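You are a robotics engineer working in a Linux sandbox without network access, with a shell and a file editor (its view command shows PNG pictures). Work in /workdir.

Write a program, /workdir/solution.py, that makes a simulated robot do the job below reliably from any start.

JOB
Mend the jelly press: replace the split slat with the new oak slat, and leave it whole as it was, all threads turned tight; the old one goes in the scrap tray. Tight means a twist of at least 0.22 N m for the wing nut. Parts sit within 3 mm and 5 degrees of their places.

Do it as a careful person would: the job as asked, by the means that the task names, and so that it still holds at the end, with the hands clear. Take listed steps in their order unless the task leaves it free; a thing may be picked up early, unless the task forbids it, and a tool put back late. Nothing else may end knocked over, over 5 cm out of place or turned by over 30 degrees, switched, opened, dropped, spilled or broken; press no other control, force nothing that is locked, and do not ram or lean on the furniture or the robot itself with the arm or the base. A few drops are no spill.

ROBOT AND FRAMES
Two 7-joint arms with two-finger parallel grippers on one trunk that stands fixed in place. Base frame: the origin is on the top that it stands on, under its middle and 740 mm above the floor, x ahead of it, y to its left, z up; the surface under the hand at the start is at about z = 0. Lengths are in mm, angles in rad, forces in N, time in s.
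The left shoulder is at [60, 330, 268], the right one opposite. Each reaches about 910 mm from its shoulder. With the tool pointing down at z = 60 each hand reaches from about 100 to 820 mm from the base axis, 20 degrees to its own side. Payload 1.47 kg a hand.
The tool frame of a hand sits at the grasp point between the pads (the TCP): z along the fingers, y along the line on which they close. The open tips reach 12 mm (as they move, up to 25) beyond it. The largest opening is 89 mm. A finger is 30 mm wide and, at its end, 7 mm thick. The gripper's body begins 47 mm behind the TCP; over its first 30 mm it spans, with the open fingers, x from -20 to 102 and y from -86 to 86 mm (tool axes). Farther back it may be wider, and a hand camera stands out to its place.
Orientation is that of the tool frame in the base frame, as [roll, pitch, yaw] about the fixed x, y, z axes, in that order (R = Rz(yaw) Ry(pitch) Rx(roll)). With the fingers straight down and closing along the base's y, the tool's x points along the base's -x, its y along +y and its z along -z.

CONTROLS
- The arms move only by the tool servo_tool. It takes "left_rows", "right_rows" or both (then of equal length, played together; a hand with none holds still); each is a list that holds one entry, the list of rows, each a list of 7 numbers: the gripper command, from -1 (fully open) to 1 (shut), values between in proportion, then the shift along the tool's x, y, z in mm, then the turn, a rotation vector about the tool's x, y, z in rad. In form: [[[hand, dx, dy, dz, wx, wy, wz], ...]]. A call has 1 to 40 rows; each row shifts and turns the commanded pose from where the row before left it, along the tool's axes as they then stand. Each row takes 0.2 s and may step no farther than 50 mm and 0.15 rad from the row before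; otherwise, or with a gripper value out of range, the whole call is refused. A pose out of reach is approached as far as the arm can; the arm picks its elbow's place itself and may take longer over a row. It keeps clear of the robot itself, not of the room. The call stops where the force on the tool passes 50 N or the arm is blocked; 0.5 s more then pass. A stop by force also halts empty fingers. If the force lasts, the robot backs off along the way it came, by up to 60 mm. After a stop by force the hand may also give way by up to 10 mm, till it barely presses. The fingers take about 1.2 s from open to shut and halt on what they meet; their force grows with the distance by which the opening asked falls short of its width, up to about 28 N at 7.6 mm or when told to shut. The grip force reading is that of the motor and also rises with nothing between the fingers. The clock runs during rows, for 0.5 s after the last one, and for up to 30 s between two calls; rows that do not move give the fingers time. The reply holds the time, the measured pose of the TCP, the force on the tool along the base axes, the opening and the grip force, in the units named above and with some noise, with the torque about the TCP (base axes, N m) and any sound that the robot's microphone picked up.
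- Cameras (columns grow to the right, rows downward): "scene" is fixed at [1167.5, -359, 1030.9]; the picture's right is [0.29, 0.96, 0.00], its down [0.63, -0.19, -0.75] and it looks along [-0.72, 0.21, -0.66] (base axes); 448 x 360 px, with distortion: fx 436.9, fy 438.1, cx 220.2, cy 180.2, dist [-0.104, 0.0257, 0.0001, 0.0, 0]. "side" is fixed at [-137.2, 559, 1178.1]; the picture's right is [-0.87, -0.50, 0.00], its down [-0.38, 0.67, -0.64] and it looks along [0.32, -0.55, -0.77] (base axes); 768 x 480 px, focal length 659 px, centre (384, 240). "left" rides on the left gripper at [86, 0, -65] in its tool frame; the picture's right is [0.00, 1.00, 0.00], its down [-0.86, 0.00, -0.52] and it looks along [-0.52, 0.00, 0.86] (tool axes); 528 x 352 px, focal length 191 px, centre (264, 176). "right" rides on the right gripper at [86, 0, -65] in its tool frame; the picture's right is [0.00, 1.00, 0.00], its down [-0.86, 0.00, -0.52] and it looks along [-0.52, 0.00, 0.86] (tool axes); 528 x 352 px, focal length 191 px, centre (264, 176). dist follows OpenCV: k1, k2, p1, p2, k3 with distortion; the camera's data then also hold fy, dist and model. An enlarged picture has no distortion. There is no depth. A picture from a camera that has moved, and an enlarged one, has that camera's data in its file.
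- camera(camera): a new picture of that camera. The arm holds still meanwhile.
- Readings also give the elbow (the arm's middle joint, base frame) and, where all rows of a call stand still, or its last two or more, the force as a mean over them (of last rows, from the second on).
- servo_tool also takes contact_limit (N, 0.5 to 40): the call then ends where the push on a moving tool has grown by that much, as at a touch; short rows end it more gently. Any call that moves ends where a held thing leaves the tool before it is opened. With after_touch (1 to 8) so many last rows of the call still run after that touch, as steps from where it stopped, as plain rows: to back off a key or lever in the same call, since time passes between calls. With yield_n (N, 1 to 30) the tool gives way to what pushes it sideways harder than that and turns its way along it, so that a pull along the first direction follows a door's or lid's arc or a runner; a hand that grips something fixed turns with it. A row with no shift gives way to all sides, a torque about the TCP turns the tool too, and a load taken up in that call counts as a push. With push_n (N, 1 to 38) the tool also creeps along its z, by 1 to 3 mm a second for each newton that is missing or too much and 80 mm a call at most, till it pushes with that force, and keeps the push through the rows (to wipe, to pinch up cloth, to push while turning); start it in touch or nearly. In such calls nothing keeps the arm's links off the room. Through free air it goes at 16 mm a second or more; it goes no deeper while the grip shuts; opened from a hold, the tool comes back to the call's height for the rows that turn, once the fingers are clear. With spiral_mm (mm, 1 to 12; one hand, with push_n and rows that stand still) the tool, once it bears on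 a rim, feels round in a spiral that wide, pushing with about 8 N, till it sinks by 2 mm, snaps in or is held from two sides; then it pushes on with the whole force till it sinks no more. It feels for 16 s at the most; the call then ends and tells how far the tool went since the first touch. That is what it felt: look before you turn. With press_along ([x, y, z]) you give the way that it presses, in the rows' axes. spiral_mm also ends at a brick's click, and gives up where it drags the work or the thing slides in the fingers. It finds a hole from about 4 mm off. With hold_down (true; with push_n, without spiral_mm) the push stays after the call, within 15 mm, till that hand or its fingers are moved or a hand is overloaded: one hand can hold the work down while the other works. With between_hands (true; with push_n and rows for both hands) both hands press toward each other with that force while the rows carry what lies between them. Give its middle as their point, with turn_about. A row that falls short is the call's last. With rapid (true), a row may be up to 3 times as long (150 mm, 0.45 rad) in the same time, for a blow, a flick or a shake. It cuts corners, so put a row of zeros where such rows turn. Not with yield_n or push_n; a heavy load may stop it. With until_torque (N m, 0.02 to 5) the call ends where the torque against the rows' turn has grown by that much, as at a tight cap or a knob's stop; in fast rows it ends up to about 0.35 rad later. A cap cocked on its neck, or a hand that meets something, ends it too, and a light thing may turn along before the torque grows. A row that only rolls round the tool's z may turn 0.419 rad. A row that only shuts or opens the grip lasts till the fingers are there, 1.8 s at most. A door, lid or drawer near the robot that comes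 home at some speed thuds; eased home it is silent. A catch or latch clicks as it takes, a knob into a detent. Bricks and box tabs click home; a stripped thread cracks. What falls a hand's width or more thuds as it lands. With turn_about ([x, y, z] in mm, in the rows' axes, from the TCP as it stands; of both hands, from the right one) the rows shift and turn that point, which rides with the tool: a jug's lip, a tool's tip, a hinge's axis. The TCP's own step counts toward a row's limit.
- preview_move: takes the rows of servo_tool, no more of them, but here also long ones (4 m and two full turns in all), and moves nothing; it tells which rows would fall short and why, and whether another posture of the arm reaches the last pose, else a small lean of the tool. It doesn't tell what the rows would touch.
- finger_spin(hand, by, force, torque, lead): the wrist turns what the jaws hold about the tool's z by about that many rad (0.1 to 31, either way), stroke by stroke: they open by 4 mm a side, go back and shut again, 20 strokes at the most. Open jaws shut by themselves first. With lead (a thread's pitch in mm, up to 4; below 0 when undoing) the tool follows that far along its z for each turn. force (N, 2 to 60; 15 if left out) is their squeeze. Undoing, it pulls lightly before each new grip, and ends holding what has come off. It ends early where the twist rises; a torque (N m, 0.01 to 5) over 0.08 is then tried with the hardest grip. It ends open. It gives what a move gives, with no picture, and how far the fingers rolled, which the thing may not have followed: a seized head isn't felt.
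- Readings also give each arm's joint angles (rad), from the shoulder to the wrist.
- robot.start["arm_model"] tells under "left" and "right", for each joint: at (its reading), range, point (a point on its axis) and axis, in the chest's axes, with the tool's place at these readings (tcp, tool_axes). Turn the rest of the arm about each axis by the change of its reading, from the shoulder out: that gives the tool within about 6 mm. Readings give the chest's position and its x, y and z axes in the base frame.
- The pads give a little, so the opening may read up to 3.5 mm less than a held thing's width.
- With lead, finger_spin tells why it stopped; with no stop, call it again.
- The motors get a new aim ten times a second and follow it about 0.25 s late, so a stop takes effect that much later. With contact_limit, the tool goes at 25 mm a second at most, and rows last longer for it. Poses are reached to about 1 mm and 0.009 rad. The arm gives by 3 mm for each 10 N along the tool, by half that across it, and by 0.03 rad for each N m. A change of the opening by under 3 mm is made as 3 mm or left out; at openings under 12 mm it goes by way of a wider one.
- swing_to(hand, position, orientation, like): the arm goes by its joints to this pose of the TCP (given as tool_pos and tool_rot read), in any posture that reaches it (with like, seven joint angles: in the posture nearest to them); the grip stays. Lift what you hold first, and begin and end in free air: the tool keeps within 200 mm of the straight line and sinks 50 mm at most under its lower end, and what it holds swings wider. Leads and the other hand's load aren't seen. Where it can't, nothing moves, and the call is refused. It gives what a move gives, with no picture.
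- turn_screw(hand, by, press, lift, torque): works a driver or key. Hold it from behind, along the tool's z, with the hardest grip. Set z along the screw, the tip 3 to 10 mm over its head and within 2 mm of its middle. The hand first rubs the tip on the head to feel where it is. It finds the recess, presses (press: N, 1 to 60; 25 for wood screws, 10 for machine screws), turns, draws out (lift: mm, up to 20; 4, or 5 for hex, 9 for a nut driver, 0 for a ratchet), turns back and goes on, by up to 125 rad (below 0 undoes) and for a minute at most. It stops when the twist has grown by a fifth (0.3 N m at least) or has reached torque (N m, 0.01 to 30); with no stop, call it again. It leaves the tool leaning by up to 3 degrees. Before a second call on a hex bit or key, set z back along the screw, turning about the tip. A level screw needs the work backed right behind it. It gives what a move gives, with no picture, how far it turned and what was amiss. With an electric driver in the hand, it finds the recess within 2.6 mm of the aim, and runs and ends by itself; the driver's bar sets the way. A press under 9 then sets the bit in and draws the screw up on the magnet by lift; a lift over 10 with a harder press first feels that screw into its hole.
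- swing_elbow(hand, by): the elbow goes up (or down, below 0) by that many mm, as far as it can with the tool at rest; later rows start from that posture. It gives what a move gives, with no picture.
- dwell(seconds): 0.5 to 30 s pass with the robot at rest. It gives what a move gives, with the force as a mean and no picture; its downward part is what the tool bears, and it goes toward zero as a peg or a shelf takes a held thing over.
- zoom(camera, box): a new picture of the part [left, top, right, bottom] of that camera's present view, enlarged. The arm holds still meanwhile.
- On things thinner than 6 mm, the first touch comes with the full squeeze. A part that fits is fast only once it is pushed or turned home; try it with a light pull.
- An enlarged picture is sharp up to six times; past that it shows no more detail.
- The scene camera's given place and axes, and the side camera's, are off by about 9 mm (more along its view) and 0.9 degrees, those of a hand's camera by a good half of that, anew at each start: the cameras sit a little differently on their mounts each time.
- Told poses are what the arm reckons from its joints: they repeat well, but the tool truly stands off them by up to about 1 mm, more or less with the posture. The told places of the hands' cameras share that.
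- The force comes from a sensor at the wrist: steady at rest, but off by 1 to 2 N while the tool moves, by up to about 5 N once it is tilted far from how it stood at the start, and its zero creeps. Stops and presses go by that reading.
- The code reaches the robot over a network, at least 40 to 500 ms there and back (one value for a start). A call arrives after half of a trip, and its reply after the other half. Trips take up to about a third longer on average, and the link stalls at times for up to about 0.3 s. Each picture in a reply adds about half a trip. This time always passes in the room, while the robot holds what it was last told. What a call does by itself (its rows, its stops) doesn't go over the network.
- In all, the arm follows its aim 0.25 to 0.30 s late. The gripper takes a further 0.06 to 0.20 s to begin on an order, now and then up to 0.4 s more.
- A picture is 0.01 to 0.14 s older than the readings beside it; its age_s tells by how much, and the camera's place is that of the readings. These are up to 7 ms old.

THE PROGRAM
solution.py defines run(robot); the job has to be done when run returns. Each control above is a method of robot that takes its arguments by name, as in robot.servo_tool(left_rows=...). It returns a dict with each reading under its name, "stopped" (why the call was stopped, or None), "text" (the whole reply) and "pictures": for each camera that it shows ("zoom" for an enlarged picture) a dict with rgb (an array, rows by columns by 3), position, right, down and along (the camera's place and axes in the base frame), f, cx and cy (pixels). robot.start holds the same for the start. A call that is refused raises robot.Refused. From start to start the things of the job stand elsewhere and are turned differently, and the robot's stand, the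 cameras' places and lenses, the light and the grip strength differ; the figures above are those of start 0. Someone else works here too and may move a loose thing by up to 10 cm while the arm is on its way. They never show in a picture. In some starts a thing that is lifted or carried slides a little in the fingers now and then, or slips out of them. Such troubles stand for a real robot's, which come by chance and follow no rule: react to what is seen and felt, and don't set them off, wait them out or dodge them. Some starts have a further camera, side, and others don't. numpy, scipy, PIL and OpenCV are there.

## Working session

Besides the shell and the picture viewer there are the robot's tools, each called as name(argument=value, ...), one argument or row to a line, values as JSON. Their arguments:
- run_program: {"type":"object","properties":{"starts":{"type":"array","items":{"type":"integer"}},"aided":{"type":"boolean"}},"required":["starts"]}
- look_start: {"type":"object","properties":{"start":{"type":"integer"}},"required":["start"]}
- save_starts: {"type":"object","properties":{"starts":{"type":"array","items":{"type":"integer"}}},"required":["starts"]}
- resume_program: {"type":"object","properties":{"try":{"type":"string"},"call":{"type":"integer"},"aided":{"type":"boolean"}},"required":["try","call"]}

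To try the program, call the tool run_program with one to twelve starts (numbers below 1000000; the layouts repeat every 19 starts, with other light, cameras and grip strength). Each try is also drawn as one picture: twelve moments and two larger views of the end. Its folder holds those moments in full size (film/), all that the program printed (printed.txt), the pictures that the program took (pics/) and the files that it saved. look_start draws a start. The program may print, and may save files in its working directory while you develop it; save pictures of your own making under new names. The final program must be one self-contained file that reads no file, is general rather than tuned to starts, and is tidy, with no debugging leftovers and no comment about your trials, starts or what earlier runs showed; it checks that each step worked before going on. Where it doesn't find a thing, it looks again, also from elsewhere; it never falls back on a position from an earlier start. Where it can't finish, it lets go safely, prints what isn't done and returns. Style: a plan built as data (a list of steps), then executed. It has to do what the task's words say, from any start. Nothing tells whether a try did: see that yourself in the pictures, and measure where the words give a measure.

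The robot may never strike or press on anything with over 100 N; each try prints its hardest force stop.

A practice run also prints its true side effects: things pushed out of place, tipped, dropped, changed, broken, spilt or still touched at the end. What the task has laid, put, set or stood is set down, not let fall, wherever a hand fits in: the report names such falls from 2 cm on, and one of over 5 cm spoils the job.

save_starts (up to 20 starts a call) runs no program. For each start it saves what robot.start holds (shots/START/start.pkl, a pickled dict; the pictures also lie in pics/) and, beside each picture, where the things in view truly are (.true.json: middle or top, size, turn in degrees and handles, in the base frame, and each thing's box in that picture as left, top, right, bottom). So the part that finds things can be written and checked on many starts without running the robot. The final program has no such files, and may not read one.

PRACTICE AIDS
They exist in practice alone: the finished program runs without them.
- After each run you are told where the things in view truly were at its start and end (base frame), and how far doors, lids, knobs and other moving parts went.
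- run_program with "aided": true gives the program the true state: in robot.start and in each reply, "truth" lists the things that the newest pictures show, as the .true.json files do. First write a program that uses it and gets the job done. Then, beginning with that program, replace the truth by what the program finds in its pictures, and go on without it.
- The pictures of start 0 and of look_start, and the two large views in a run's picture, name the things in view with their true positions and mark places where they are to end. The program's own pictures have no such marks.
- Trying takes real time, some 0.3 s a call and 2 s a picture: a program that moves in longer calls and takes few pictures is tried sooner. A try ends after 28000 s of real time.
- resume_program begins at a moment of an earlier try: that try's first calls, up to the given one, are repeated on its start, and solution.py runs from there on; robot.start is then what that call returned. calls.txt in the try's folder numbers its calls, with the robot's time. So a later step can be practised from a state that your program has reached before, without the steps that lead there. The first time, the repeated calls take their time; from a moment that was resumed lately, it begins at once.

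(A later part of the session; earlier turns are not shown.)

```bash
cd /workdir && cat src/g_job.py
```

```text
# ---------------------------------------------------------------- the job

GOOD_FIT = 0.45         # the share of a thing's edges that has to be seen
TRIES = 8               # for each part that is moved
TIGHT = 0.55            # N m at the wrist, well over the 0.22 that a wing nut needs
STROKE_OPENING = 46.0   # wide enough for the fingers to turn round the wings


class Job:
    """What the robot can do with the things of the scene."""

    def __init__(self, robot):
        self.robot = robot
        self.hand, self.idle_hand = Hand(robot, "right"), Hand(robot, "left")
        self.eyes = Eyes(robot, self.hand)
        self.scene = Scene()
        self.misses = []

    @property
    def held(self):
        return next((thing for thing in self.scene.things if thing.carrier is self.hand), None)

    # ------------------------------------------------------------ getting about

    def relief(self, margin, *without):
        return Relief(self.scene, self.scene.apart_from(self.hand, *without), margin)

    def route(self, goal):
        """Poses along a low way to a safe height over goal, above the press and wherever loose things may be now."""
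        scene, hand = self.scene, self.hand
        relief = Relief(scene, scene.apart_from(hand) + [thing.range for thing in scene.loose], 14)
        points = hand_points(round(hand.width))
        if self.held:
            points = np.vstack([points, moved(self.held.local, self.held.kind.shape.skin())])
        way = [hand.aim, *hand.line(hand.aim, goal, 10, 0.045)]
        needed = np.array([pose[2, 3] + max(0, 20 - relief.headroom(moved(pose, points))) for pose in way])
        apart = np.abs(np.arange(len(way))[:, None] - np.arange(len(way)))
        levels = (needed - 10 * np.maximum(apart - 3, 0)).max(1)
        way = [raised(pose, level - pose[2, 3]) for pose, level in zip(way, levels)]
        end = raised(goal, needed[-1] - goal[2, 3])
        return [*hand.line(hand.aim, way[0]), *way[3:-1:3], way[-1], *hand.line(way[-1], end)]

    def cross(self, goal):
        self.hand.follow(self.route(goal))

    def travel(self, goal):
        """Go to goal from above, feeling the last part of the way down."""
        hand = self.hand
        if span(hand.aim, goal) > 8 or angle_between(hand.aim, goal) > 0.1:
            self.cross(goal)
        if hand.aim[2, 3] <= goal[2, 3] + 1:
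            hand.move(goal)
        elif hand.feel(goal, 8, 5.0):
            raise Trouble("something stood in the way")

    def can_travel(self, *poses):
        way = self.route(poses[0])
        for pose in poses:
            way += self.hand.line(way[-1], pose)
        return self.hand.can_follow(way)

    def can_come_in(self, tool):
        return self.can_travel(tool @ shift(z=-60), tool)

    def lower(self, goal, limit=3.0, step=1.0):
        """Feel toward goal till something bears the hand twice at the same height. Tells whether it does."""
        for _ in range(4):
            height = self.hand.pose[2, 3]
            if not self.hand.feel(goal, limit, step):
                return False
            if height - self.hand.pose[2, 3] < 1.0:
                break
        return True

    def withdraw(self, height=330):
        hand = self.hand
        hand.play(hand.line(hand.aim, raised(hand.aim, max(0, height - hand.aim[2, 3]))))

    def unwind(self):
        """The arm's joints drift toward their ends as it works. Where they have gone far, swing them back."""
        hand = self.hand
        if hand.drift > 1.0:
            self.withdraw(420)
            with contextlib.suppress(self.robot.Refused):
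                hand.swing(hand.vantage(hand.pose[:3, 3], 420, 0.0))

    # ------------------------------------------------------------ finding things

    def look_at(self, points, wrist, height=300):
        """A picture of the points from above."""
        self.cross(self.hand.vantage(points.mean(0), height, wrist))
        return self.eyes.picture(points, 20)

    def fit_near(self, thing, pictures, play, reach=12.0):
        """Fit the thing, with what rides on it, near where it is thought to be."""
        shape, others, kind = self.scene.body(thing), self.scene.apart_from(thing), thing.kind
        play = play if kind.looks else (*play[:5], 1e-6)
        fit = best_fit(pictures, shape, [(0, thing.pose)], play, 2.0, others, kind.colour)
        if fit.share < 0.62:
            step, pivot = max(reach / 6, 1.0), shift(*thing.middle)
            ways = turns(moved(inverse(pivot) @ thing.pose, shape.points), step, 1.0 if kind.looks else 0)
            found = scan(pictures, shape, [pivot @ way @ inverse(pivot) @ thing.pose for way in ways],
                         grid(reach, step), step)
            fit = max(fit, best_fit(pictures, shape, found, play, step, others, kind.colour, 3), key=lambda f: f.share)
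        if kind is SLAT and tilt_of(fit.pose) > 1:
            fit = max(fit, refine(pictures, shape, fit.pose @ END_FOR_END, play, others), key=lambda f: f.share)
        return fit

    def spot(self, thing, pictures):
        """Update the thing's pose if the pictures show it about where it was. Tells whether they do."""
        grounded = self.scene.grounded(thing.pose)
        if thing in self.scene.loose and tilt_of(thing.pose) < 0.05 and abs(grounded[2, 3] - thing.pose[2, 3]) < 2.5:
            thing.put(grounded)
        fit = self.fit_near(thing, pictures, thing.play)
        if fit.share >= GOOD_FIT:
            thing.update(fit.pose)
        return fit.share >= GOOD_FIT

    def candidates(self, thing, shape, pictures, places, step, tilt=0, spin=0):
        """(score, pose) for the shape resting that way on the ground within 70 mm of the places."""
        scene, found, rest = self.scene, [], shape.resting(turn(x=deg(tilt)) @ turn(z=deg(spin)))
        ways = turns(moved(rest, shape.points), step, 2 * np.pi if tilt else np.pi * bool(thing.kind.looks))
        skins = [moved(pose, other.skin()) for other, pose in scene.apart_from(thing)]
        taken = cKDTree(np.vstack([np.empty((0, 3)), *skins]))
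        for place in places:
            origin = np.r_[place[:2], scene.ground(place)]
            spots = origin + grid(70, step)
            spots[:, 2] = scene.ground(spots)
            spots = spots[(taken.query(spots + moved(rest, shape.middle))[0] > 7) & (spots[:, 0] < scene.back + 35)]
            poses = [shift(*origin) @ way @ rest for way in ways]
            found += scan(pictures, shape, poses, spots - origin, step, thing.kind.colour)
        return found

    def search(self, thing, pictures, places, step, shape=None):
        """The best fit of the thing standing upright near the places."""
        shape = shape or self.scene.body(thing)
        found = self.candidates(thing, shape, pictures, places, step)
        return best_fit(pictures, shape, found, ON_LEVEL, step, self.scene.apart_from(thing), thing.kind.colour)

    def search_fallen(self, thing, pictures, places, guess):
        """The best fit of a part that may lie any way near the places, or may have come down on its seat."""
        scene, kind, others = self.scene, thing.kind, self.scene.apart_from(thing)
        step = 2.5 if kind is NUT else 3.5
        groups = [self.candidates(thing, kind.shape, pictures, places, step, *rest) for rest in kind.rests]
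        if thing in scene.seats:
            offsets = np.vstack([grid(24, step) + height * UP for height in np.arange(0, 40, 4)])
            spins = turns(kind.shape.points, step, np.pi if kind is NUT else 0.3 * bool(kind.looks))
            poses = [scene.seat_of(thing) @ shift(*kind.shape.middle) @ turn(*tilt) @ spin @ shift(*-kind.shape.middle)
                     for tilt in grid(0.3, 0.15) for spin in spins]
            groups.append(scan(pictures, kind.shape, poses, offsets, step, kind.colour))
        found = [(np.inf, guess), *(find for group in groups for find in distinct(group, kind.shape, step, 5))]
        fit = best_fit(pictures, kind.shape, found, FREE, step, others, kind.colour, 25)
        upright = refine(pictures, kind.shape, scene.grounded(fit.pose), NEARLY_LEVEL, others, (4, 2.5, 1.5, 0.8, 0.5))
        return upright if tilt_of(fit.pose) < 0.15 and upright.share > 0.8 * fit.share > 0 else fit

    def sightings(self, thing, everywhere):
        """Fits of the thing where it was, then round about, then all over the table. A glimpse earns a closer look."""
        scene, last = self.scene, thing.middle
        yield self.fit_near(thing, [self.look_at(thing.points, 0.0)], thing.play)
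        areas = moved(scene.board.pose, grid(BOARD_HALF + 50, 250))
        areas = sorted(areas, key=lambda area: np.linalg.norm(area - last))
        for round_, area in enumerate([last, last, *areas * everywhere]):
            places, corners = (np.c_[area[:2] + oblong(half, half), np.full(4, BOARD_TOP)] for half in (60, 120))
            pictures = [self.look_at(corners, wrist) for wrist in ((-1.6, 1.5) if round_ % 2 else (0.0, -2.6))]
            if not thing.kind.grips:
                yield self.search(thing, pictures, places, 3 if thing is scene.holder else 6)
            elif (glimpse := self.search_fallen(thing, pictures, places, thing.pose)).share > 0.25:
                points = moved(glimpse.pose, thing.kind.shape.points)
                pictures = [self.look_at(points, wrist, 220) for wrist in ((0.0, 1.5) if round_ % 2 else (-2.6, -1.0))]
                yield self.search_fallen(thing, pictures, [points.mean(0)], glimpse.pose)

    def find(self, thing, everywhere=True):
        """Look for the thing, and tell whether it was found."""
        scene = self.scene
        for fit in self.sightings(thing, everywhere):
            weakest = 0.25 if thing is scene.split_slat or fit.share > 0.68 else 0.37
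            if fit.share > GOOD_FIT and fit.weakest > weakest and fit.count > 80:
                scene.settle(thing, fit.pose)
                return True
        return False

    def seen_in_tray(self, slat):
        """Look whether the slat hides part of the tray's blue floor. The lettering there is too thin to count."""
        tray = self.scene.tray
        pictures = [self.look_at(tray.points, wrist, 200) for wrist in (-1.2, 0.4)]
        if not self.spot(tray, pictures):
            return False
        floor = moved(tray.pose, grid((54, 44), 1) + TRAY_FLOOR * UP)
        for picture in pictures:
            seen = picture.shows(picture.project(floor))
            seen &= in_sight(floor, picture.eye, [*picture.blockers, *self.scene.apart_from(slat, tray)])
            hidden = seen & (picture.sample(picture.mask(is_blue), floor, np.zeros((1, 3)))[0] == 0)
            if cv2.erode(np.uint8(hidden).reshape(109, 89), np.ones((5, 5))).sum() < 200:
                return False
        slat.put(tray.pose @ shift(z=TRAY_FLOOR) @ SLAT_SHAPE.resting(turn(y=np.pi / 2)), tray)
        return True

    def require(self, thing):
        if not self.find(thing):
            raise Lost(f"the {thing.name} was not found")

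    def review(self, thing):
        """After a mishap, back off and see anew where everything is."""
        scene = self.scene
        if not self.held:
            self.hand.grip(thing.grip.opening)
        self.withdraw()
        self.unwind()
        if thing.carrier is None and not (thing is scene.split_slat and self.seen_in_tray(thing)):
            self.require(thing)
        self.require(scene.base)
        if thing.carrier is scene.base:
            self.require(thing)
        for other in scene.loose:
            if other is not thing:
                self.find(other, everywhere=False)

    def overview(self, round_):
        """Two pictures that cover the table, taken from other places in each round."""
        pictures = []
        for place in ([(300, 80), (300, -260)], [(380, -120), (300, 200)], [(240, -60), (380, -380)])[round_]:
            self.withdraw()
            self.hand.move(self.hand.vantage(place, 430, (-2.4, 2.4, 0.0)[round_]))
            pictures.append(self.eyes.picture())
        return pictures

    def survey(self):
        """Find the board and the press, and calibrate the camera on the press."""
        scene = self.scene
        self.idle_hand.move(pointing((260, 520, 450), 0))
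        self.hand.grip(FULL_OPENING)
        for round_ in range(3):
            pictures = self.overview(round_)
            self.find_board(pictures)
            press = self.search(scene.base, pictures, moved(scene.board.pose, grid(BOARD_HALF - 20, 130)), 10)
            if press.count:
                scene.base.put(facing_right(press.pose))
                if self.calibrate(pictures) and self.find_board(pictures):
                    return
            scene.base.put(None)
        raise Trouble("the press was not found")

    def find_board(self, pictures):
        """Take over the board's likeliest pose. Tells whether the pictures bear it out."""
        ways = [standing(320, -30, 0, -np.pi / 2) @ way for way in turns(BOARD.shape.points, 12, np.pi / 2)]
        found = scan(pictures, BOARD.shape, ways, grid((150, 220), 12), 12)
        fit = best_fit(pictures, BOARD.shape, found, ON_LEVEL, 12, self.scene.apart_from())
        self.scene.board.put(fit.pose)
        return fit.share > GOOD_FIT

    def calibrate(self, overview):
        """Find the camera's true mount from views of the press all round. Tells whether they agree."""
        base = self.scene.base
        press, pictures, fits = self.scene.body(base), [], []
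        poses = [base.pose @ way for way in turns(press.points, 3, 0.4)]
        offsets = np.vstack([grid(45, 3) + height * UP for height in np.arange(-30, 31, 4)])
        for wrist in (-2.35, -0.8, 0.8, 2.35):
            view = [self.look_at(moved(base.pose, press.points), wrist, 320)]
            fit = best_fit(view, press, scan(view, press, poses, offsets, 3), FREE, 3, tries=3)
            pictures += view
            fits.append(refine(view, press, fit.pose, FREE, (), (4, 3, 2, 1)).pose)
        guess, mount = reconcile(pictures, fits, press.skin(30), base.pose)
        for picture in pictures + overview:
            picture.camera = picture.told @ mount
        (pose,), mount = adjust(pictures + overview, [(press, guess)], [(20, 20, 1e-3, 0.005, 0.005, 0.3)],
                                (4, 4, 3, 2, 1.5, 1, 0.7, 0.5), calibrate=True)
        agree = min(judge([picture], press, pose).share for picture in pictures) > GOOD_FIT
        if agree:
            self.eyes.mount = mount
            base.put(pose)
        return agree

    def find_tray(self):
        scene = self.scene
        places = moved(scene.board.pose, grid(BOARD_HALF + 110, 130))
        for round_ in (1, 0, 2):
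            fit = self.search(scene.tray, self.overview(round_), places, 8)
            if fit.share > GOOD_FIT:
                return scene.tray.put(fit.pose)
        raise Trouble("the scrap tray was not found")

    def find_new_slat(self):
        """The new slat stands in a holder somewhere on the board."""
< truncated lines 284-518 >
...hands = [moved(rest @ grip.pose, hand_points(grip.opening, thing.askew)) for grip in grips]
        room = np.vstack([outline, *hands])
        foot = np.linalg.norm(outline[outline[:, 2] < 3, :2], axis=1).max()
        places = moved(scene.board.pose, grid(BOARD_HALF + 190 - foot, 12))
        places[:, 2] = scene.ground(places)
        places = places[(np.abs(scene.beyond_board(places)) > foot + 10) & (places[:, 0] > 150)]
        cost = np.linalg.norm(places[:, :2] - thing.pose[:2, 3], axis=1) + 40 * (scene.beyond_board(places) > 0)
        yaw = split_yaw(thing.pose @ thing.grip.pose)[0] - split_yaw(rest @ thing.grip.pose)[0]
        options = sorted((cost[k] + 13 * abs(j), k, j) for k in range(len(places)) for j in range(-6, 6))
        kept, offered = cKDTree(self.room_to_keep(thing)), []
        for margin, farthest, gap in ((20, 600, 25), (14, 640, 22), (8, 655, 15), (6, 665, -1)):
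            relief = Relief(scene, others, margin)
            open_ground = relief.under(places) <= places[:, 2] + 1
            for _, k, j in options:
                if not open_ground[k]:
                    continue
                pose = standing(*places[k], yaw + j * np.pi / 6)
                if (all(self.at_ease(pose @ rest @ grip.pose, farthest) for grip in grips)
                        and relief.admits(moved(pose, room), pose[2, 3])
                        and kept.query(moved(pose, outline))[0].min() > gap
                        and all(span(pose, other) > 40 or angle_between(pose, other) > 1 for other in offered)):
                    offered.append(pose)
                    yield pose

    def park(self, thing):
        """Put the held thing down on free ground."""
        rest, then = thing.grip.rest, thing.grip.then
        place = next((place for place in itertools.islice(self.parking_places(thing), 30)
                      if self.can_travel(place @ rest @ inverse(thing.local))
                      and (not then or self.can_come_in(place @ rest @ then.pose))), None)
        if place is None:
            self.make_room(thing)
            raise Trouble(f"there was no room for the {thing.name}")
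        self.cross(place @ rest @ inverse(thing.local))
        self.measure_held(thing)
        pose = place @ turn(z=yaw_of(inverse(place) @ thing.pose @ inverse(rest))) @ rest
        tool = pose @ inverse(thing.local)
        self.travel(raised(tool, 12 + 8 * thing.askew))
        if not self.lower(raised(tool, -6), step=1.5):
            raise Trouble(f"nothing bore the {thing.name}")
        self.release(thing)
        thing.put(pose)
        if not self.spot(thing, [self.eyes.picture(thing.points)]):
            raise Trouble(f"the {thing.name} did not stay where it was put")

    def make_room(self, thing):
        """Put a big part back in its seat for now, and move the nuts out of its way."""
        if thing in self.scene.big_parts and not thing.askew:
            self.refit(thing)
            for nut in self.scene.nuts:
                self.bring(nut, self.park)

    def tray_poses(self):
        """Tool poses that lay a slat, held by its top, into the tray: the best first."""
        tray, relief = self.scene.tray, self.relief(10, self.scene.tray, self.scene.split_slat)
        options = []
        for angle in np.arange(24) * np.pi / 12:
            slat = tray.pose @ turn(z=angle) @ shift(-35, 0, TRAY_FLOOR + 10) @ turn(y=deg(68))
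            tool = slat @ SLAT.grips[0].pose
            heading = np.arctan2(tool[1, 2], tool[0, 2]) - self.hand.bearing(tool)
            room = relief.headroom(moved(tool, hand_points(24)))
            options.append((abs(wrap(heading - 0.7)) + abs(np.sin(angle)) + max(0, 4 - room), tool))
        return [tool for cost, tool in sorted(options, key=lambda option: option[0]) if cost < 6]

    def scrap(self, slat):
        """Lay the held slat in the tray."""
        scene, hand = self.scene, self.hand
        if not self.spot(scene.tray, [self.look_at(scene.tray.points, -1.2, 230)]):
            self.require(scene.tray)
        self.measure_held(slat)
        slide = inverse(slat.local @ slat.grip.pose)[2, 3]
        tools = (tool @ shift(z=slide) for tool in self.tray_poses())
        tool = next((tool for tool in tools if self.can_travel(raised(tool, -10))), None)
        if tool is None:
            raise Trouble("the hand cannot get into the tray")
        self.travel(raised(tool, 15))
        if not self.lower(raised(tool, -12)):
            raise Trouble("the tray's floor was not felt")
        slat.put(slat.pose)
        hand.grip(13)
        hand.grip(24)
        hand.move(raised(hand.aim, 140), 20)
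        if not self.seen_in_tray(slat):
            raise Trouble(f"the {slat.name} was not seen in the tray")

    # ------------------------------------------------------------ putting things in their seats

    def aim_at(self, thing, seat):
        """From just above the seat, measure where the press stands and how the thing is held."""
        scene, base = self.scene, self.scene.base
        if not self.spot(base, [self.eyes.picture(base.points)]):
            raise Trouble("the press was not where it had been")
        picture = self.eyes.picture(np.vstack([thing.points, moved(base.pose @ seat, 5 * UP)]), 15)
        self.measure_held(thing, picture)
        if thing.kind is NUT:
            stud = BASE.shape.around(seat[:3, 3], 12)
            others = [*scene.apart_from(base), (YOKE.shape, scene.yoke.pose)]
            fit = refine([picture], stud, base.pose, (2, 2, 0.3, 1e-5, 1e-5, 1e-5), others)
            if fit.share >= GOOD_FIT:
                base.put(fit.pose)

    def insert(self, thing, seat):
        """Bring the held thing down into its seat. Where it meets the rim, try the likeliest place not yet tried."""
        base, hand, (_, hover, depth, slack) = self.scene.base, self.hand, thing.kind.fitting
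        seat = seat @ self.best_way(thing, base.pose @ seat, inverse(thing.local))

        def tool(height, offset=(0, 0, 0)):
            return base.pose @ seat @ shift(*offset) @ shift(z=height) @ inverse(thing.local)

        def place():
            return (inverse(base.pose @ seat) @ thing.pose)[:3, 3]

        self.travel(tool(hover))
        self.aim_at(thing, seat)
        hand.trim(1.0)
        hand.move(tool(hover - 2))
        if hand.feel(tool(depth + 4), 4, 3.0):
            self.measure_held(thing)
        offsets = grid(4 * slack, slack / 3)
        covers = np.exp(-(np.linalg.norm(offsets - offsets[:, None], axis=2) / slack) ** 4)
        chance = 1 / (1 + (np.linalg.norm(offsets, axis=1) / slack) ** 2) ** 2
        for attempt in range(20):
            offset = offsets[np.argmax(covers @ chance)]
            hand.trim(0.5)
            hand.move(tool(depth + 3, offset))
            self.lower(tool(-4, offset))
            if place()[2] > 1.5 and (attempt % 3 == 1 or abs(place()[2] - depth) > 1.5):
                self.measure_held(thing)
            if 1.5 < place()[2] < depth - 2:
                self.lower(tool(-4, offset), 8)
            if place()[2] < 1.5:
                return self.release(thing, base)
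            chance *= 1 - 0.85 * np.exp(-(np.linalg.norm((offsets - place())[:, :2], axis=1) / slack) ** 4)
        hand.move(tool(hover))
        raise Trouble(f"the {thing.name} would not go into its place")

    def check_seated(self, thing, picture):
        seat = self.scene.seat_of(thing)
        thing.put(seat @ turn(z=yaw_of(inverse(seat) @ thing.pose)), self.scene.base)
        fit = self.fit_near(thing, [picture], IN_SEAT, 3)
        miss = inverse(thing.pose) @ fit.pose
        if fit.share < GOOD_FIT or np.linalg.norm(miss[:3, 3]) > 2.8 or tilt_of(miss) > deg(4):
            raise Trouble(f"the {thing.name} does not sit in its place")
        thing.put(thing.pose @ turn(z=yaw_of(miss)), self.scene.base)

    def refit(self, thing):
        self.insert(thing, self.scene.seats[thing])
        self.check_seated(thing, self.eyes.picture(thing.points))

    # ------------------------------------------------------------ the wing nuts

    def start_strokes(self, nut, way):
        """Bring the fingers round the nut so that the wrist has room for half a turn that way (1 undoes)."""
        hand = self.hand
        self.locate(nut)
        hand.grip(STROKE_OPENING)
        tool = nut.pose @ nut.grip.pose
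        middle = wrap(hand.wrist_angle(tool) - way * np.pi / 2, np.pi)
        wrist = np.clip(middle, np.pi / 2 - WRIST_LIMIT, WRIST_LIMIT - np.pi / 2) + way * np.pi / 2
        tool = tool @ turn(z=wrist - hand.wrist_angle(tool))
        hand.roll(hand.wrist_angle(hand.aim) - wrist)
        self.close_in(nut, tool)
        return tool

    def stroke_back(self, tool):
        hand = self.hand
        hand.grip(STROKE_OPENING)
        hand.follow(hand.rolled(hand.wrist + wrap(hand.wrist_angle(hand.aim) - hand.wrist) - hand.wrist_angle(tool)))
        hand.settle(tool, 1.0)

    def unscrew(self, nut):
        """Turn the nut back by half turns till it comes away."""
        hand, base = self.hand, self.scene.base
        tool = self.start_strokes(nut, 1)
        for _ in range(24):
            self.squeeze(nut)
            tool = raised(tool, THREAD_PITCH / 2)
            nut.put(raised(nut.pose, THREAD_PITCH / 2), base)
            if nut.local[2, 3] > self.scene.seats[nut][2, 3] + THREAD_LENGTH - 2:
                if self.turn_off(nut):
                    return
            elif hand.roll(np.pi, THREAD_PITCH / 2):
                raise Trouble(f"the {nut.name} would not turn")
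            self.stroke_back(tool)
        raise Trouble(f"the {nut.name} did not come off")

    def turn_off(self, nut):
        """One of the last half turns, then a pull, firmer where the nut binds. Tells whether it came away."""
        hand = self.hand
        binds = hand.roll(np.pi, THREAD_PITCH / 2, 0.25, until_torque=0.15)
        end = hand.aim
        if not hand.feel(raised(end, 12), 12 if binds else 6, 1.0):
            nut.put(hand.pose @ inverse(nut.grip.pose))
            self.hold(nut)
            hand.move(raised(hand.aim, 4))
            return True
        hand.move(end)
        if binds:
            hand.roll(-1.0)
            raise Trouble(f"the {nut.name} bound on its stud")
        return False

    def screw_on(self, nut):
        """Set the held nut on its stud and turn it down till it is tight."""
        stud = self.scene.seat_of(nut)
        tool = pointing(stud[:3, 3], self.hand.bearing(stud) - np.pi / 2)
        self.insert(nut, self.scene.seats[nut] @ standing(0, 0, THREAD_LENGTH, yaw_of(tool @ nut.local) - yaw_of(stud)))
        self.tighten(nut)
        self.check_seated(nut, self.eyes.picture(nut.points))

    def tighten(self, nut):
        hand, base, seat = self.hand, self.scene.base, self.scene.seats[nut]
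        tool = self.start_strokes(nut, -1)
        for _ in range(24):
            zero = hand.twist
            self.squeeze(nut)
            if hand.roll(-np.pi, -THREAD_PITCH / 2, 0.25, until_torque=0.15):
                firm = 0
                while firm < 2 and hand.wrist < WRIST_LIMIT + 0.08 and not hand.roll(-0.05):
                    firm += hand.twist - zero > TIGHT
                if firm == 2:
                    nut.put(nut.pose @ turn(z=yaw_of(hand.pose @ DOWN) - yaw_of(nut.pose) + deg(20)), base)
                    hand.grip(STROKE_OPENING)
                    return hand.move(raised(hand.aim, 50), 10)
            sink = np.clip(nut.local[2, 3] - seat[2, 3], 0, THREAD_PITCH / 2)
            tool = raised(tool, -sink)
            nut.put(raised(nut.pose, -sink), base)
            self.stroke_back(tool)
        raise Trouble(f"the {nut.name} did not come tight")

    # ------------------------------------------------------------ steps

    def bring(self, thing, deliver):
        """Fetch the thing and deliver it. Where something goes wrong, look round and start over."""
        scene = self.scene
        for attempt in range(TRIES):
            try:
                if attempt:
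                    self.review(thing)
                self.unwind()
                if thing.carrier is not scene.tray:
                    self.fetch(thing)
                    deliver(thing)
                return
            except (Trouble, self.robot.Refused) as trouble:
                print(f"{thing.name}: {trouble}")
                self.misses.append(thing.pose @ thing.grip.pose)
                if isinstance(trouble, Dropped):
                    thing.put(scene.grounded(thing.pose))
        raise Trouble(f"the {thing.name} could not be brought")

    def inspect(self):
        """Look the mended press over."""
        scene = self.scene
        picture = self.look_at(scene.base.points, -1.0, 320)
        if not self.spot(scene.base, [picture]):
            raise Trouble("the press does not look whole")

    def finish(self):
        """Set down whatever is still held, and take the hand clear."""
        hand, thing = self.hand, self.held
        with contextlib.suppress(Trouble, Lost, self.robot.Refused):
            if thing:
                self.park(thing)
        with contextlib.suppress(Trouble, self.robot.Refused):
            if hand.least_width:
                self.lower(raised(hand.aim, -hand.aim[2, 3]), 5, 5.0)
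        hand.grip(max(hand.opening, hand.width + 20 * (hand.opening == 0)))
        self.withdraw()


def plan(job):
    """The steps, each as its name, an action and what that acts on."""
    scene = job.scene
    first, second = scene.nuts
    return [
        ("find the press", job.survey),
        ("find the scrap tray", job.find_tray),
        ("find the new slat", job.find_new_slat),
        ("take off the first wing nut", job.bring, first, job.park),
        ("take off the second wing nut", job.bring, second, job.park),
        ("take off the yoke", job.bring, scene.yoke, job.park),
        ("take off the collar", job.bring, scene.collar, job.park),
        ("take off the hoop", job.bring, scene.hoop, job.park),
        ("find the split slat", job.find_split_slat),
        ("lay the split slat in the scrap tray", job.bring, scene.split_slat, job.scrap),
        ("put in the new slat", job.bring, scene.new_slat, job.refit),
        ("put the hoop back", job.bring, scene.hoop, job.refit),
        ("put the collar back", job.bring, scene.collar, job.refit),
        ("put the yoke back", job.bring, scene.yoke, job.refit),
        ("screw the second wing nut on tight", job.bring, second, job.screw_on),
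        ("screw the first wing nut on tight", job.bring, first, job.screw_on),
        ("look the press over", job.inspect),
    ]


def run(robot):
    job = Job(robot)
    steps = plan(job)
    for index, (_, action, *arguments) in enumerate(steps):
        try:
            action(*arguments)
        except (Trouble, Lost, robot.Refused) as trouble:
            print(f"Stopped: {trouble}. Not done: " + "; ".join(step[0] for step in steps[index:]))
            break
    job.finish()
```

```bash
cd /workdir && sed -n 283,520p src/g_job.py
```

```text
        """The new slat stands in a holder somewhere on the board."""
        scene = self.scene
        both = Shape.joined(SLAT_SHAPE, [(HOLDER.shape, np.eye(4))])
        for wrist, along in itertools.product((2.2, -1.9, 0.8, -0.6), (170, -170)):
            places = moved(scene.board.pose, grid((130, 70), 130) + [along, 0, 0])
            picture = self.look_at(np.concatenate([places + offset for offset in grid(50, 50)]), wrist, 330)
            fit = self.search(scene.new_slat, [picture], places, 3, both)
            if fit.share > 0.52 and fit.count > 100:
                scene.new_slat.put(facing_right(fit.pose))
                return scene.holder.put(fit.pose)
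        raise Trouble("the new slat was not found")

    def find_split_slat(self):
        """The split slat is the grey one among the oak ones."""
        scene = self.scene
        for wrist in (-2.0, 1.0, -0.5, 2.5):
            picture = self.look_at(np.concatenate([slat.points for slat in scene.slats]), wrist, 290)
            if not self.spot(scene.base, [picture]):
                self.require(scene.base)
                continue
            colours = [picture.colours(picture.surface(SLAT_SHAPE, slat.pose, scene.apart_from(slat)))
                       for slat in scene.slats]
            warmth = [np.median(rgb[:, 0] - rgb[:, 2]) if len(rgb) else np.inf for rgb in colours]
            greyest, second = np.argsort(warmth)[:2]
            if warmth[greyest] < 0.6 * warmth[second]:
                slat = scene.slats.pop(greyest)
                scene.things.remove(slat)
                scene.seats[scene.new_slat] = scene.seats[scene.split_slat] = scene.seats.pop(slat)
                return scene.split_slat.put(slat.pose, scene.base)
        raise Trouble("no slat looked split")

    # ------------------------------------------------------------ taking things

    def best_way(self, thing, pose, grasp):
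        """The least turn that leaves the thing, at pose in the press, looking the same and gives the hand room."""
        relief, points = self.relief(4, thing), hand_points(thing.grip.opening)

        def cost(way):
            tool = pose @ way @ grasp
            return (np.linalg.norm(rotvec(way)) + 50 * (not self.hand.reaches(tool))
                    + max(0, 280 - self.idle_hand.distance(tool @ shift(z=-300))) / 20
                    + max(0, -relief.headroom(moved(tool, points[points[:, 2] < -30]))))

        ways = sorted(thing.likenesses(), key=cost)
        return next((way for way in ways[:12] if self.can_come_in(pose @ way @ grasp)), ways[0])

    def hindrance(self, thing, grip, relief):
        """By how much the hand lacks room for this grip, and more for each time that it has failed."""
        tool = thing.pose @ grip.pose
        points = hand_points(grip.opening, tilt_of(tool @ DOWN) > 0.2)
        room = min(relief.headroom(moved(tool @ shift(z=-back), points)) for back in (0, 25, 50))
        tried = sum(span(tool, other) < 15 and angle_between(tool, other) < 0.5 for other in self.misses)
        return max(0, -1 - room) + 4 * tried + 20 * (not self.hand.reaches(tool))

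    def grips_for(self, thing):
        """Grips for a loose thing as it lies: the plainest and roomiest first."""
        relief, floor, options = self.relief(3, thing), thing.points[:, 2].min(), []
        for grip in thing.possible_grips():
            tool, fingers = thing.pose @ grip.pose, hand_points(grip.width)
            lift = max(0, floor + 1.5 - moved(tool, fingers)[:, 2].min())
            tool, tilt, lean = raised(tool, lift), tilt_of(tool @ DOWN), tilt_of(grip.pose @ DOWN)
            if lift > 18 or tilt > deg(62) or moved(grip.rest @ grip.pose, fingers)[:, 2].min() < -11:
                continue
            grip = grip._replace(pose=inverse(thing.pose) @ tool, then=grip.then or (grip if lift > 3.5 else None))
            cost = (tilt + 2 * lean + 3 * (lean > deg(85)) + (grip.then is not None) * (3 + 4 * abs(tool[2, 1]))
                    + 0.3 * angle_between(grip.pose, thing.grip.pose) + self.hindrance(thing, grip, relief))
            options.append((cost, grip))
        return [grip for _, grip in sorted(options, key=lambda option: option[0])]

    def choose_grip(self, thing):
        if thing.carrier is self.scene.base:
            usual = thing.kind.grips[0] if thing.askew else thing.grip
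            thing.grip = usual._replace(pose=self.best_way(thing, thing.pose, usual.pose) @ usual.pose)
            return
        grip = next((grip for grip in self.grips_for(thing)[:16] if self.can_come_in(thing.pose @ grip.pose)), None)
        if grip is None:
            raise Trouble(f"the hand cannot get at the {thing.name}")
        thing.grip = grip

    def standoff(self, thing, height):
        """The pose on the way in to the chosen grip from which the tool is so high over the thing."""
        tool = thing.pose @ thing.grip.pose
        return tool @ shift(z=-max(thing.points[:, 2].max() + height - tool[2, 3], height / 2))

    def locate(self, thing):
        """Bring the open hand over the thing and see exactly how it stands."""
        for _ in range(3):
            self.choose_grip(thing)
            self.hand.grip(thing.grip.opening)
            self.travel(self.standoff(thing, 50))
            expected = thing.pose
            if not self.spot(thing, [self.eyes.picture(thing.points)]):
                break
            if span(expected, thing.pose) < 4 and angle_between(expected, thing.pose) < 0.5:
                return
        raise Trouble(f"the {thing.name} was not where it had been")

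    def close_in(self, thing, tool):
        """From its standoff, bring the open fingers round the thing."""
        hand, clear = self.hand, tool @ shift(z=(inverse(tool) @ self.standoff(thing, 30))[2, 3])
        hand.settle(clear)
        if hand.feel(tool, 5, 3.0) and np.linalg.norm((tool - hand.pose)[:3, 3]) > (4 if thing.askew else 2.5):
            hand.move(clear)
            raise Trouble(f"the fingers met something beside the {thing.name}")

    def squeeze(self, thing):
        hand, opening = self.hand, self.hand.opening
        hand.grip(0)
        if abs(hand.width - thing.grip.width) > 2.5:
            hand.grip(opening)
            raise Trouble(f"the fingers missed the {thing.name}")

    def hold(self, thing):
        """The thing rides with the hand from now on; the pads have centred it between them."""
        thing.put(thing.pose, self.hand)
        thing.local = shift(y=-moved(thing.local @ thing.grip.pose, PAD * UP)[1]) @ thing.local
        self.hand.least_width = 2.0

    def hemmed_in(self, thing):
        """Whether it is a small, low thing that lies where even the best grip is hindered."""
        if thing.carrier or thing in self.scene.big_parts or np.ptp(thing.points[:, 2]) > 26:
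            return False
        return all(self.hindrance(thing, grip, self.relief(3, thing)) > 1 for grip in self.grips_for(thing)[:1])

    def slide_out(self, thing):
        """Set the shut fingertips lightly on the thing and slide it toward open ground."""
        hand, relief, points = self.hand, self.relief(0, thing), thing.points
        top = points[points[:, 2] > points[:, 2].max() - 2].mean(0)
        clearance = relief.clearance(points[:, 2].min())
        turned = [turn(z=angle) for angle in np.arange(24) * np.pi / 12]

        def openness(way):
            room = np.minimum(clearance[relief.cells(top + np.outer([0.3, 0.6, 1.0], way))], 45)
            return room.sum() + 2 * room.min() - abs(hand.distance(shift(*(top + way))) - 420) / 5

        way = max((moved(spin, [55.0, 0.0, 0.0]) for spin in turned), key=openness)

        def roominess(tool):
            room = min(relief.headroom(moved(shift(*way * share) @ tool, hand_points(0))) for share in (0, 0.5, 1))
            return min(room, 8) - abs(hand.wrist_angle(tool))

        tool = max((shift(*(top + 24 * UP)) @ spin @ DOWN for spin in turned), key=roominess)
        hand.grip(0)
        self.travel(raised(tool, 12))
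        if self.lower(raised(tool, -12), 2):
            hand.slide(way, 3)
            thing.put(shift(*way) @ thing.pose)
        hand.move(raised(hand.aim, 40))
        hand.grip(thing.grip.opening)
        self.require(thing)

    def take(self, thing):
        if self.hemmed_in(thing):
            self.slide_out(thing)
        carrier = thing.carrier
        self.locate(thing)
        self.close_in(thing, thing.pose @ thing.grip.pose)
        if thing.on_wing:
            # The fingertips have to go right down to catch the wing that lies on the ground.
            self.hand.grip(thing.grip.width + 6)
            self.hand.feel(raised(self.hand.aim, -6), 2, 0.7)
        self.squeeze(thing)
        self.hold(thing)
        for _ in range(3):
            if not self.hand.feel(raised(self.hand.aim, 28), 15):
                return
        self.release(thing, carrier)
        raise Trouble(f"the {thing.name} would not come out")

    def fetch(self, thing):
        """Get the thing into the hand by its usual grip. A makeshift grip only serves to put it in the open."""
        for _ in range(4):
            if self.held is thing:
                self.park(thing)
            if thing.kind is NUT and thing.carrier is self.scene.base:
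                self.unscrew(thing)
            else:
                self.take(thing)
            if not thing.askew:
                return
        raise Trouble(f"there was no good grip on the {thing.name}")

    def measure_held(self, thing, picture=None):
        """See how the thing sits in the fingers now: it may have slid or swung in them."""
        picture = picture or self.eyes.picture(thing.points, 25 if thing.askew else 15)
        shape, slides = thing.kind.shape, np.outer(np.arange(-16, 4), UP)
        poses, play = [thing.pose], thing.kind.fitting.play
        if thing.askew:
            pads = self.hand.pose @ shift(z=PAD)
            poses = [pads @ turn(y=swing) @ inverse(pads) @ thing.pose for swing in np.linspace(-0.8, 0.8, 41)]
            play = (2, 2, 3, 0.1, 0.1, 0.1)
        if thing.kind is NUT:
            poses = [pose @ way for pose in poses for way in turns(shape.points, 1.5, 0.9)]
        found = [(1, thing.pose), *scan([picture], shape, poses, slides, 1.3)]
        fit = best_fit([picture], shape, found, play, 1.5, self.scene.apart_from(thing), tries=4)
        if fit.share >= GOOD_FIT:
            thing.put(fit.pose, self.hand)

    def release(self, thing, carrier=None):
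        hand = self.hand
        thing.put(thing.pose, carrier)
        hand.grip(hand.width + 6)
        hand.grip(thing.grip.opening)
        hand.move(hand.aim @ shift(z=-30), 10)
        hand.move(raised(hand.aim, 20))

    # ------------------------------------------------------------ putting things down

    def room_to_keep(self, thing):
        """Points that later steps need clear of the thing: the ways to tray and new slat, the bigger parts' places."""
        scene, slat = self.scene, self.scene.new_slat
        if slat not in scene.loose:
            return np.empty((0, 3))
        tools = [*self.tray_poses()[:1], *(slat.pose @ grip.pose for grip in self.grips_for(slat)[:1])]
        room = [moved(raised(tool, height), hand_points(24)) for tool in tools for height in (0, 60)]
        parts = [part for part in scene.big_parts if thing.kind is NUT and part.carrier is scene.base]
        for part in parts:
            self.choose_grip(part)
            part.put(next(self.parking_places(part, *scene.nuts), part.pose))
            room += [part.points, moved(part.pose @ part.grip.pose, hand_points(part.grip.opening))]
        for part in parts:
            part.put(scene.seat_of(part), scene.base)
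        return np.vstack([np.empty((0, 3)), *room])

    def at_ease(self, tool, farthest):
        """Whether the arm gets to this pose near the ground with room to spare."""
        hand = self.hand
        return (hand.reaches(tool, 250, farthest) and hand.reaches(tool @ shift(z=-280), 200, farthest + 10)
                and abs(hand.wrist_angle(tool)) < 2.5 and tool[0, 3] > 150 and self.idle_hand.distance(tool) > 210)

    def parking_places(self, thing, *without):
        """Poses on the board or beside it where thing and hand have room and the ground is flat: the nearest first."""
        scene, hand, rest = self.scene, self.hand, thing.grip.rest
        others, outline = scene.apart_from(hand, thing, *without), moved(rest, thing.kind.shape.skin(200))
        grips = [thing.grip, thing.grip.then] if thing.askew else [thing.grip]
        hands = [moved(rest @ grip.pose, hand_points(grip.opening, thing.askew)) for grip in grips]
        room = np.vstack([outline, *hands])
        foot = np.linalg.norm(outline[outline[:, 2] < 3, :2], axis=1).max()
```

```bash
cd /workdir && cat src/e_arm.py src/f_scene.py
```

```text
# ---------------------------------------------------------------- the arm

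SHOULDERS = {"left": np.array([60.0, 330.0]), "right": np.array([60.0, -330.0])}
FULL_OPENING = 89.0
WRIST_LIMIT = 2.9


def pointing(position, yaw):
    """A tool pose with the fingers down; at yaw 0 the camera is on the robot's side."""
    return standing(*position, yaw) @ DOWN


def split_yaw(tool):
    """A tool's orientation as a yaw and the lean that is left."""
    upright = tool @ DOWN
    yaw = np.arctan2(upright[1, 0] - upright[0, 1], upright[0, 0] + upright[1, 1])
    return yaw, rotvec(turn(z=-yaw) @ upright)


class Hand:
    """One arm: its commanded pose (aim), its readings and its moves."""

    def __init__(self, robot, side):
        self.robot, self.side, self.shoulder = robot, side, SHOULDERS[side]
        self.reply = robot.start
        self.aim = self.pose
        self.opening = FULL_OPENING
        self.least_width = None

    def reading(self, name):
        return np.array(self.reply[f"{self.side}_{name}"], float)

    @property
    def pose(self):
        pose = shift(*self.reading("tool_pos"))
        pose[:3, :3] = Rotation.from_euler("xyz", self.reading("tool_rot")).as_matrix()
        return pose

    @property
    def width(self):
        return float(self.reading("grip_width"))

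    @property
    def wrist(self):
        return self.reading("joint angles")[6]

    @property
    def drift(self):
        """How far the shoulder's joints are from the plain posture, in which the elbow is in line with the tool."""
        first, _, third = self.reading("joint angles")[:3]
        return max(abs(first - self.bearing(self.pose)), abs(third))

    def bearing(self, tool):
        x, y = tool[:2, 3] - self.shoulder
        return np.arctan2(y, x)

    def distance(self, tool):
        return np.linalg.norm(tool[:2, 3] - self.shoulder)

    def wrist_angle(self, tool):
        """About where the last joint stands when the tool, pointing down, has this pose."""
        return wrap(self.bearing(tool) - split_yaw(tool)[0] - np.pi)

    def reaches(self, tool, nearest=150, farthest=690):
        return nearest < self.distance(tool) < farthest and abs(self.wrist_angle(tool)) < WRIST_LIMIT

    def vantage(self, point, height, wrist):
        """A tool pose over the point, or as near to that as the arm gets with ease, with the last joint at wrist."""
        offset = np.array([np.clip(point[0], 220 + 0.3 * max(point[1], 0), 430), point[1]]) - self.shoulder
        distance = np.clip(np.linalg.norm(offset), 230, np.sqrt(665 ** 2 - (height - 40) ** 2))
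        over = shift(*(self.shoulder + unit(offset) * distance), height)
        return pointing(over[:3, 3], self.bearing(over) - wrist - np.pi)

    def can_follow(self, poses):
        """Whether the arm could go from where it is through these poses."""
        rows = self.rows(self.aim, poses[::-(len(poses) // 40 + 1)][::-1])
        return "short" not in self.robot.preview_move(**{f"{self.side}_rows": [rows]})["text"]

    def line(self, start, goal, step=42.0, swing=0.14):
        """Poses along the straight way, but round the shoulder, turning the way that the wrist allows."""
        (yaw, lean), (last_yaw, last_lean) = split_yaw(start), split_yaw(goal)
        wrist, spin = self.wrist_angle(start), wrap(last_yaw - yaw)
        if start is self.aim:
            wrist = self.wrist + wrap(wrist - self.wrist)
        wrist += self.bearing(goal) - self.bearing(start) - spin
        if abs(wrist) > np.pi and abs(spin) > 0.02:
            spin += 2 * np.pi * np.sign(wrist)
        way, bend = goal[:3, 3] - start[:3, 3], last_lean - lean

        def between(t):
            pose = standing(*(start[:3, 3] + way * t), yaw + spin * t) @ turn(*(lean + bend * t)) @ DOWN
            shortfall = min(self.distance(start), self.distance(goal), 260) - self.distance(pose)
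            return shift(*max(shortfall, 0) * unit(pose[:2, 3] - self.shoulder)) @ pose

        speed = 20 * np.linalg.norm(np.diff([between(t)[:3, 3] for t in np.linspace(0, 1, 21)], axis=0), axis=1).max()
        count = int(np.ceil(max(speed / step - 1e-6, (abs(spin) + np.linalg.norm(bend)) / swing, 1)))
        return [between(t) for t in np.arange(1, count + 1) / count]

    def rows(self, start, poses):
        steps = [inverse(a) @ b for a, b in zip([start, *poses], poses)]
        return [[1 - 2 * self.opening / FULL_OPENING, *step[:3, 3].tolist(), *rotvec(step).tolist()] for step in steps]

    def play(self, poses, **options):
        """Send the tool through the poses. Tells whether it was stopped on the way."""
        for first in range(0, len(poses), 40):
            part = poses[first:first + 40]
            self.reply = self.robot.servo_tool(**{f"{self.side}_rows": [self.rows(self.aim, part)]}, **options)
            miss = inverse(part[-1]) @ self.pose
            stopped = bool(self.reply["stopped"]) or np.linalg.norm(np.r_[miss[:3, 3] / 8, rotvec(miss) / 0.06]) > 1
            self.aim = self.pose if stopped else part[-1]
            if self.least_width and self.width < self.least_width:
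                self.least_width = None
                raise Dropped("it slipped out of the fingers")
            if stopped:
                return True
        return False

    def follow(self, poses):
        """A move through free air."""
        if self.play(poses):
            raise Trouble("the arm was held up on its way")
        if np.linalg.norm((self.aim - self.pose)[:3, 3]) > 3:
            self.trim(1.0)

    def move(self, goal, step=42.0):
        self.follow(self.line(self.aim, goal, step))

    def swing(self, goal):
        """Go to goal by the joints, ending in the plain posture."""
        orientation = Rotation.from_matrix(goal[:3, :3]).as_euler("xyz")
        plain = [float(self.bearing(goal)), 0.0, 0.0, 1.6, 0.0, 1.6, float(self.wrist_angle(goal))]
        self.reply = self.robot.swing_to(hand=self.side, position=goal[:3, 3].tolist(),
                                         orientation=orientation.tolist(), like=plain)
        self.aim = self.pose

    def settle(self, goal, within=0.8):
        """Move to goal, and correct where the tool stays farther off than that."""
        self.move(goal)
        for _ in range(3):
            if np.linalg.norm((goal - self.pose)[:3, 3]) < within:
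                break
            self.trim(0.6)
            self.move(goal)

    def trim(self, share):
        """Take a share of the tool's present error into account in the moves that follow."""
        error = inverse(self.aim) @ self.pose
        self.aim = self.aim @ shift(*(share * error[:3, 3])) @ turn(*(share * rotvec(error)))

    def feel(self, goal, limit, step=4.0):
        """Move toward goal till the push grows by limit. Tells whether it touched something."""
        return self.play(self.line(self.aim, goal, step), contact_limit=limit)

    def slide(self, way, force):
        """Move along the level way while pushing down with that force."""
        self.play([self.aim] * 5 + self.line(self.aim, shift(*way) @ self.aim, 4), push_n=force)
        self.aim = self.pose

    def rolled(self, angle, rise=0.0, swing=0.4):
        """Poses that turn the tool about its own axis, anticlockwise from above, rising as they turn."""
        count = int(abs(angle) / swing) + 1
        return [self.aim @ shift(z=-rise * t) @ turn(z=-angle * t) for t in np.arange(1, count + 1) / count]

    def roll(self, angle, rise=0.0, swing=0.4, **options):
        return self.play(self.rolled(angle, rise, swing), **options)

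    def grip(self, opening):
        self.least_width = None
        if opening != self.opening:
            self.opening = opening
            self.play([self.aim])

    @property
    def twist(self):
        """The torque about the vertical."""
        return self.reading("ft_torque")[2]


# ---------------------------------------------------------------- what is where

class Thing:
    """A thing of the job. It stands free or rides on a carrier: the press base or the hand."""

    def __init__(self, name, kind):
        self.name, self.kind = name, kind
        self.carrier = self.local = None
        self.grip = kind.grips[0] if kind.grips else None

    @property
    def pose(self):
        return self.local if self.carrier is None else self.carrier.pose @ self.local

    @property
    def points(self):
        return moved(self.pose, self.kind.shape.points)

    @property
    def middle(self):
        return moved(self.pose, self.kind.shape.middle)

    @property
    def play(self):
        return NEARLY_LEVEL if tilt_of(self.pose) < 0.05 else LYING

    @property
    def askew(self):
        """Whether its grip is a makeshift one."""
        return self.grip.then is not None

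    @property
    def on_wing(self):
        """Whether it is a nut that lies on its side."""
        return self.kind is NUT and abs(self.pose[2, 2]) < 0.6

    @property
    def range(self):
        """(shape, pose) of the room that the thing may take up if somebody has moved it."""
        radius = np.linalg.norm((self.points - self.middle)[:, :2], axis=1).max()
        return Shape([], [rod(radius + 100, 0, self.points[:, 2].max())]), shift(*self.middle[:2])

    def put(self, pose, carrier=None):
        self.carrier = carrier
        self.local = pose if carrier is None else inverse(carrier.pose) @ pose

    def update(self, pose):
        """Take over a measured pose, turned as nearly as before as the thing's looks allow."""
        if self.local is not None:
            pose = min((pose @ way for way in self.likenesses()), key=lambda p: angle_between(self.pose, p))
        self.put(pose, self.carrier)

    def likenesses(self):
        """The turns about its own z that leave it looking the same."""
        count = self.kind.looks or 24
        return [turn(z=wrap(2 * np.pi * k / count)) for k in range(count)]

    def possible_grips(self):
        """The usual grip, and makeshift ones that stand the thing up or, where that is too far, lay it down."""
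        usual = self.kind.grips[0]
        level = turn(z=wrap(np.arctan2(-self.pose[2, 0], self.pose[2, 1]), np.pi) * self.on_wing)
        for plain, way in itertools.product(self.kind.grips, self.likenesses()):
            grip = plain._replace(pose=level @ way @ plain.pose)
            for lean in {sign * lean for lean in plain.leans for sign in (-1, 1)}:
                if abs(lean) < 90:
                    yield leaned(grip, lean)._replace(then=usual if lean or plain is not usual else None)
                    continue
                rest = self.kind.shape.resting(DOWN @ inverse(leaned(grip, 90 * np.sign(lean)).pose))
                laying = leaned(grip, lean)._replace(rest=rest, then=leaned(grip, 45 * np.sign(lean)))
                yield laying
                if self.on_wing and abs(lean) < 100:
                    yield laying._replace(pose=laying.pose @ turn(z=np.pi / 2), opening=34, width=22)


class Scene:
    """All things, as they are thought to stand."""

    def __init__(self):
        self.board, self.base = Thing("board", BOARD), Thing("press", BASE)
        self.tray, self.holder = Thing("scrap tray", TRAY), Thing("slat holder", HOLDER)
        self.yoke, self.collar, self.hoop = Thing("yoke", YOKE), Thing("collar", COLLAR), Thing("hoop", HOOP)
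        self.big_parts = [self.yoke, self.collar, self.hoop]
        self.nuts = [Thing("first wing nut", NUT), Thing("second wing nut", NUT)]
        self.slats = [Thing("slat", SLAT) for _ in SLAT_SEATS]
        self.new_slat, self.split_slat = Thing("new slat", SLAT), Thing("split slat", SPLIT_SLAT)
        self.seats = dict(zip([*self.big_parts, *self.nuts, *self.slats],
                              [YOKE_SEAT, COLLAR_SEAT, HOOP_SEAT, *NUT_SEATS, *SLAT_SEATS]))
        for thing, seat in self.seats.items():
            thing.carrier, thing.local = self.base, seat
        self.things = [self.base, self.tray, self.holder, self.new_slat, self.split_slat, *self.seats]

    @property
    def loose(self):
        """The things that stand by themselves, apart from the press."""
        return [thing for thing in self.things[1:] if thing.carrier is None and thing.local is not None]

    @property
    def back(self):
        """The x of the board's far edge. The instruction stand and the furniture rise behind it."""
        return self.board.points[:, 0].max()

    def body(self, thing):
        """The thing's shape together with all that rides on it."""
        riders = [(rider.kind.shape, rider.local) for rider in self.things if rider.carrier is thing]
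        return Shape.joined(thing.kind.shape, riders)

    def apart_from(self, *things):
        """(shape, pose) of all other things whose place is known."""
        return [(other.kind.shape, other.pose) for other in self.things
                if other not in things and other.carrier not in things and other.local is not None
                and (other.carrier is not self.base or self.base.local is not None)]

    def beyond_board(self, points):
        """How far the points lie outside the board's edge; below 0 on the board."""
        return (np.abs(moved(inverse(self.board.pose), points)[..., :2]) - BOARD_HALF).max(-1)

    def ground(self, points):
        return np.where(self.beyond_board(points) < 0, BOARD_TOP, 0.0)

    def grounded(self, pose):
        """The upright pose on the ground under this one."""
        return standing(*pose[:2, 3], self.ground(pose[:3, 3]), yaw_of(pose))

    def seat_of(self, thing):
        return self.base.pose @ self.seats[thing]

    def settle(self, thing, pose):
        """Take over the pose in which a thing was found, and with it whether it is seated, scrapped or loose."""
        thing.update(pose)
        carrier = None
        if thing in self.seats and span(pose, self.seat_of(thing)) < 3 and tilt_of(pose) < 0.1:
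            carrier = self.base
        if thing is self.split_slat and np.all(np.abs(moved(inverse(self.tray.pose), thing.middle)) < (54, 44, 26)):
            carrier = self.tray
        thing.put(thing.pose, carrier)


class Relief:
    """The height of whatever stands on the table, widened by a margin."""

    CELL, CORNER, CELLS = 2.0, np.array([-150.0, -850.0]), (500, 800)

    def __init__(self, scene, solids, margin):
        heights = np.zeros(self.CELLS, np.float32)
        robot = [(Shape([], [rod(85, 0, 330, 12)]), shift(*place)) for place in (*SHOULDERS.values(), (0, 0))]
        triangles = np.concatenate([moved(pose, shape.triangles)
                                    for shape, pose in [(BOARD.shape, scene.board.pose), *robot, *solids]])
        triangles = triangles[np.cross(triangles[:, 1] - triangles[:, 0], triangles[:, 2] - triangles[:, 0])[:, 2] > 0]
        tops = triangles[..., 2].max(1)
        corners = np.round((triangles[..., :2] - self.CORNER) / self.CELL)[..., ::-1].astype(np.int32)
        for k in np.argsort(tops):
            cv2.fillConvexPoly(heights, corners[k], float(tops[k]))
        behind = self.CORNER[0] + self.CELL * np.arange(self.CELLS[0]) - scene.back - 15
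        heights = np.maximum(heights, np.clip(1.8 * behind, 0, 260).astype(np.float32)[:, None])
        width = 2 * int(margin / self.CELL) + 1
        self.heights = cv2.dilate(heights, cv2.getStructuringElement(cv2.MORPH_ELLIPSE, (width, width)))

    def cells(self, points):
        cells = np.clip(np.round((points[..., :2] - self.CORNER) / self.CELL), 0, np.array(self.CELLS) - 1).astype(int)
        return cells[..., 0], cells[..., 1]

    def under(self, points):
        return self.heights[self.cells(points)]

    def clearance(self, level):
        """For each cell, how far the ground stays at that level all round."""
        return self.CELL * cv2.distanceTransform(np.uint8(np.abs(self.heights - level) < 5), cv2.DIST_L2, 3)

    def admits(self, points, ground):
        """Whether all the points are over bare ground or well above what stands there."""
        return np.all(self.under(points) <= np.maximum(points[:, 2] - 10, ground + 1))

    def headroom(self, points):
        """The least height of the points above what stands under them."""
        return (points[..., 2] - self.under(points)).min(-1)


class Eyes:
    """The hand's camera."""

    def __init__(self, robot, hand):
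        self.robot, self.hand = robot, hand
        self.mount = np.eye(4)
        self.view = Picture(robot.start["pictures"][hand.side], self.mount)
        self.bracket = inverse(hand.pose) @ self.view.told

    def picture(self, points=None, margin=10.0):
        """The whole view, or the part of it that shows the points, enlarged."""
        if points is None:
            data = self.robot.camera(camera=self.hand.side)["pictures"][self.hand.side]
        else:
            view = self.view
            view.camera = self.hand.pose @ self.bracket @ self.mount
            pixels = np.clip(view.project(points), 0, view.size)
            low, high = pixels.min(0), pixels.max(0)
            share = (high - low + 2 * margin * view.scale_at(points.mean(0))) / view.size
            half = view.size / 2 * np.clip(share.max(), 1 / 6, 0.99)
            centre = np.clip((low + high) / 2, half, view.size - half)
            box = [int(round(side)) for side in (*(centre - half), *(centre + half))]
            data = self.robot.zoom(camera=self.hand.side, box=box)["pictures"]["zoom"]
        return Picture(data, self.mount, [(hand_shape(self.hand.width), self.hand.pose)])
```

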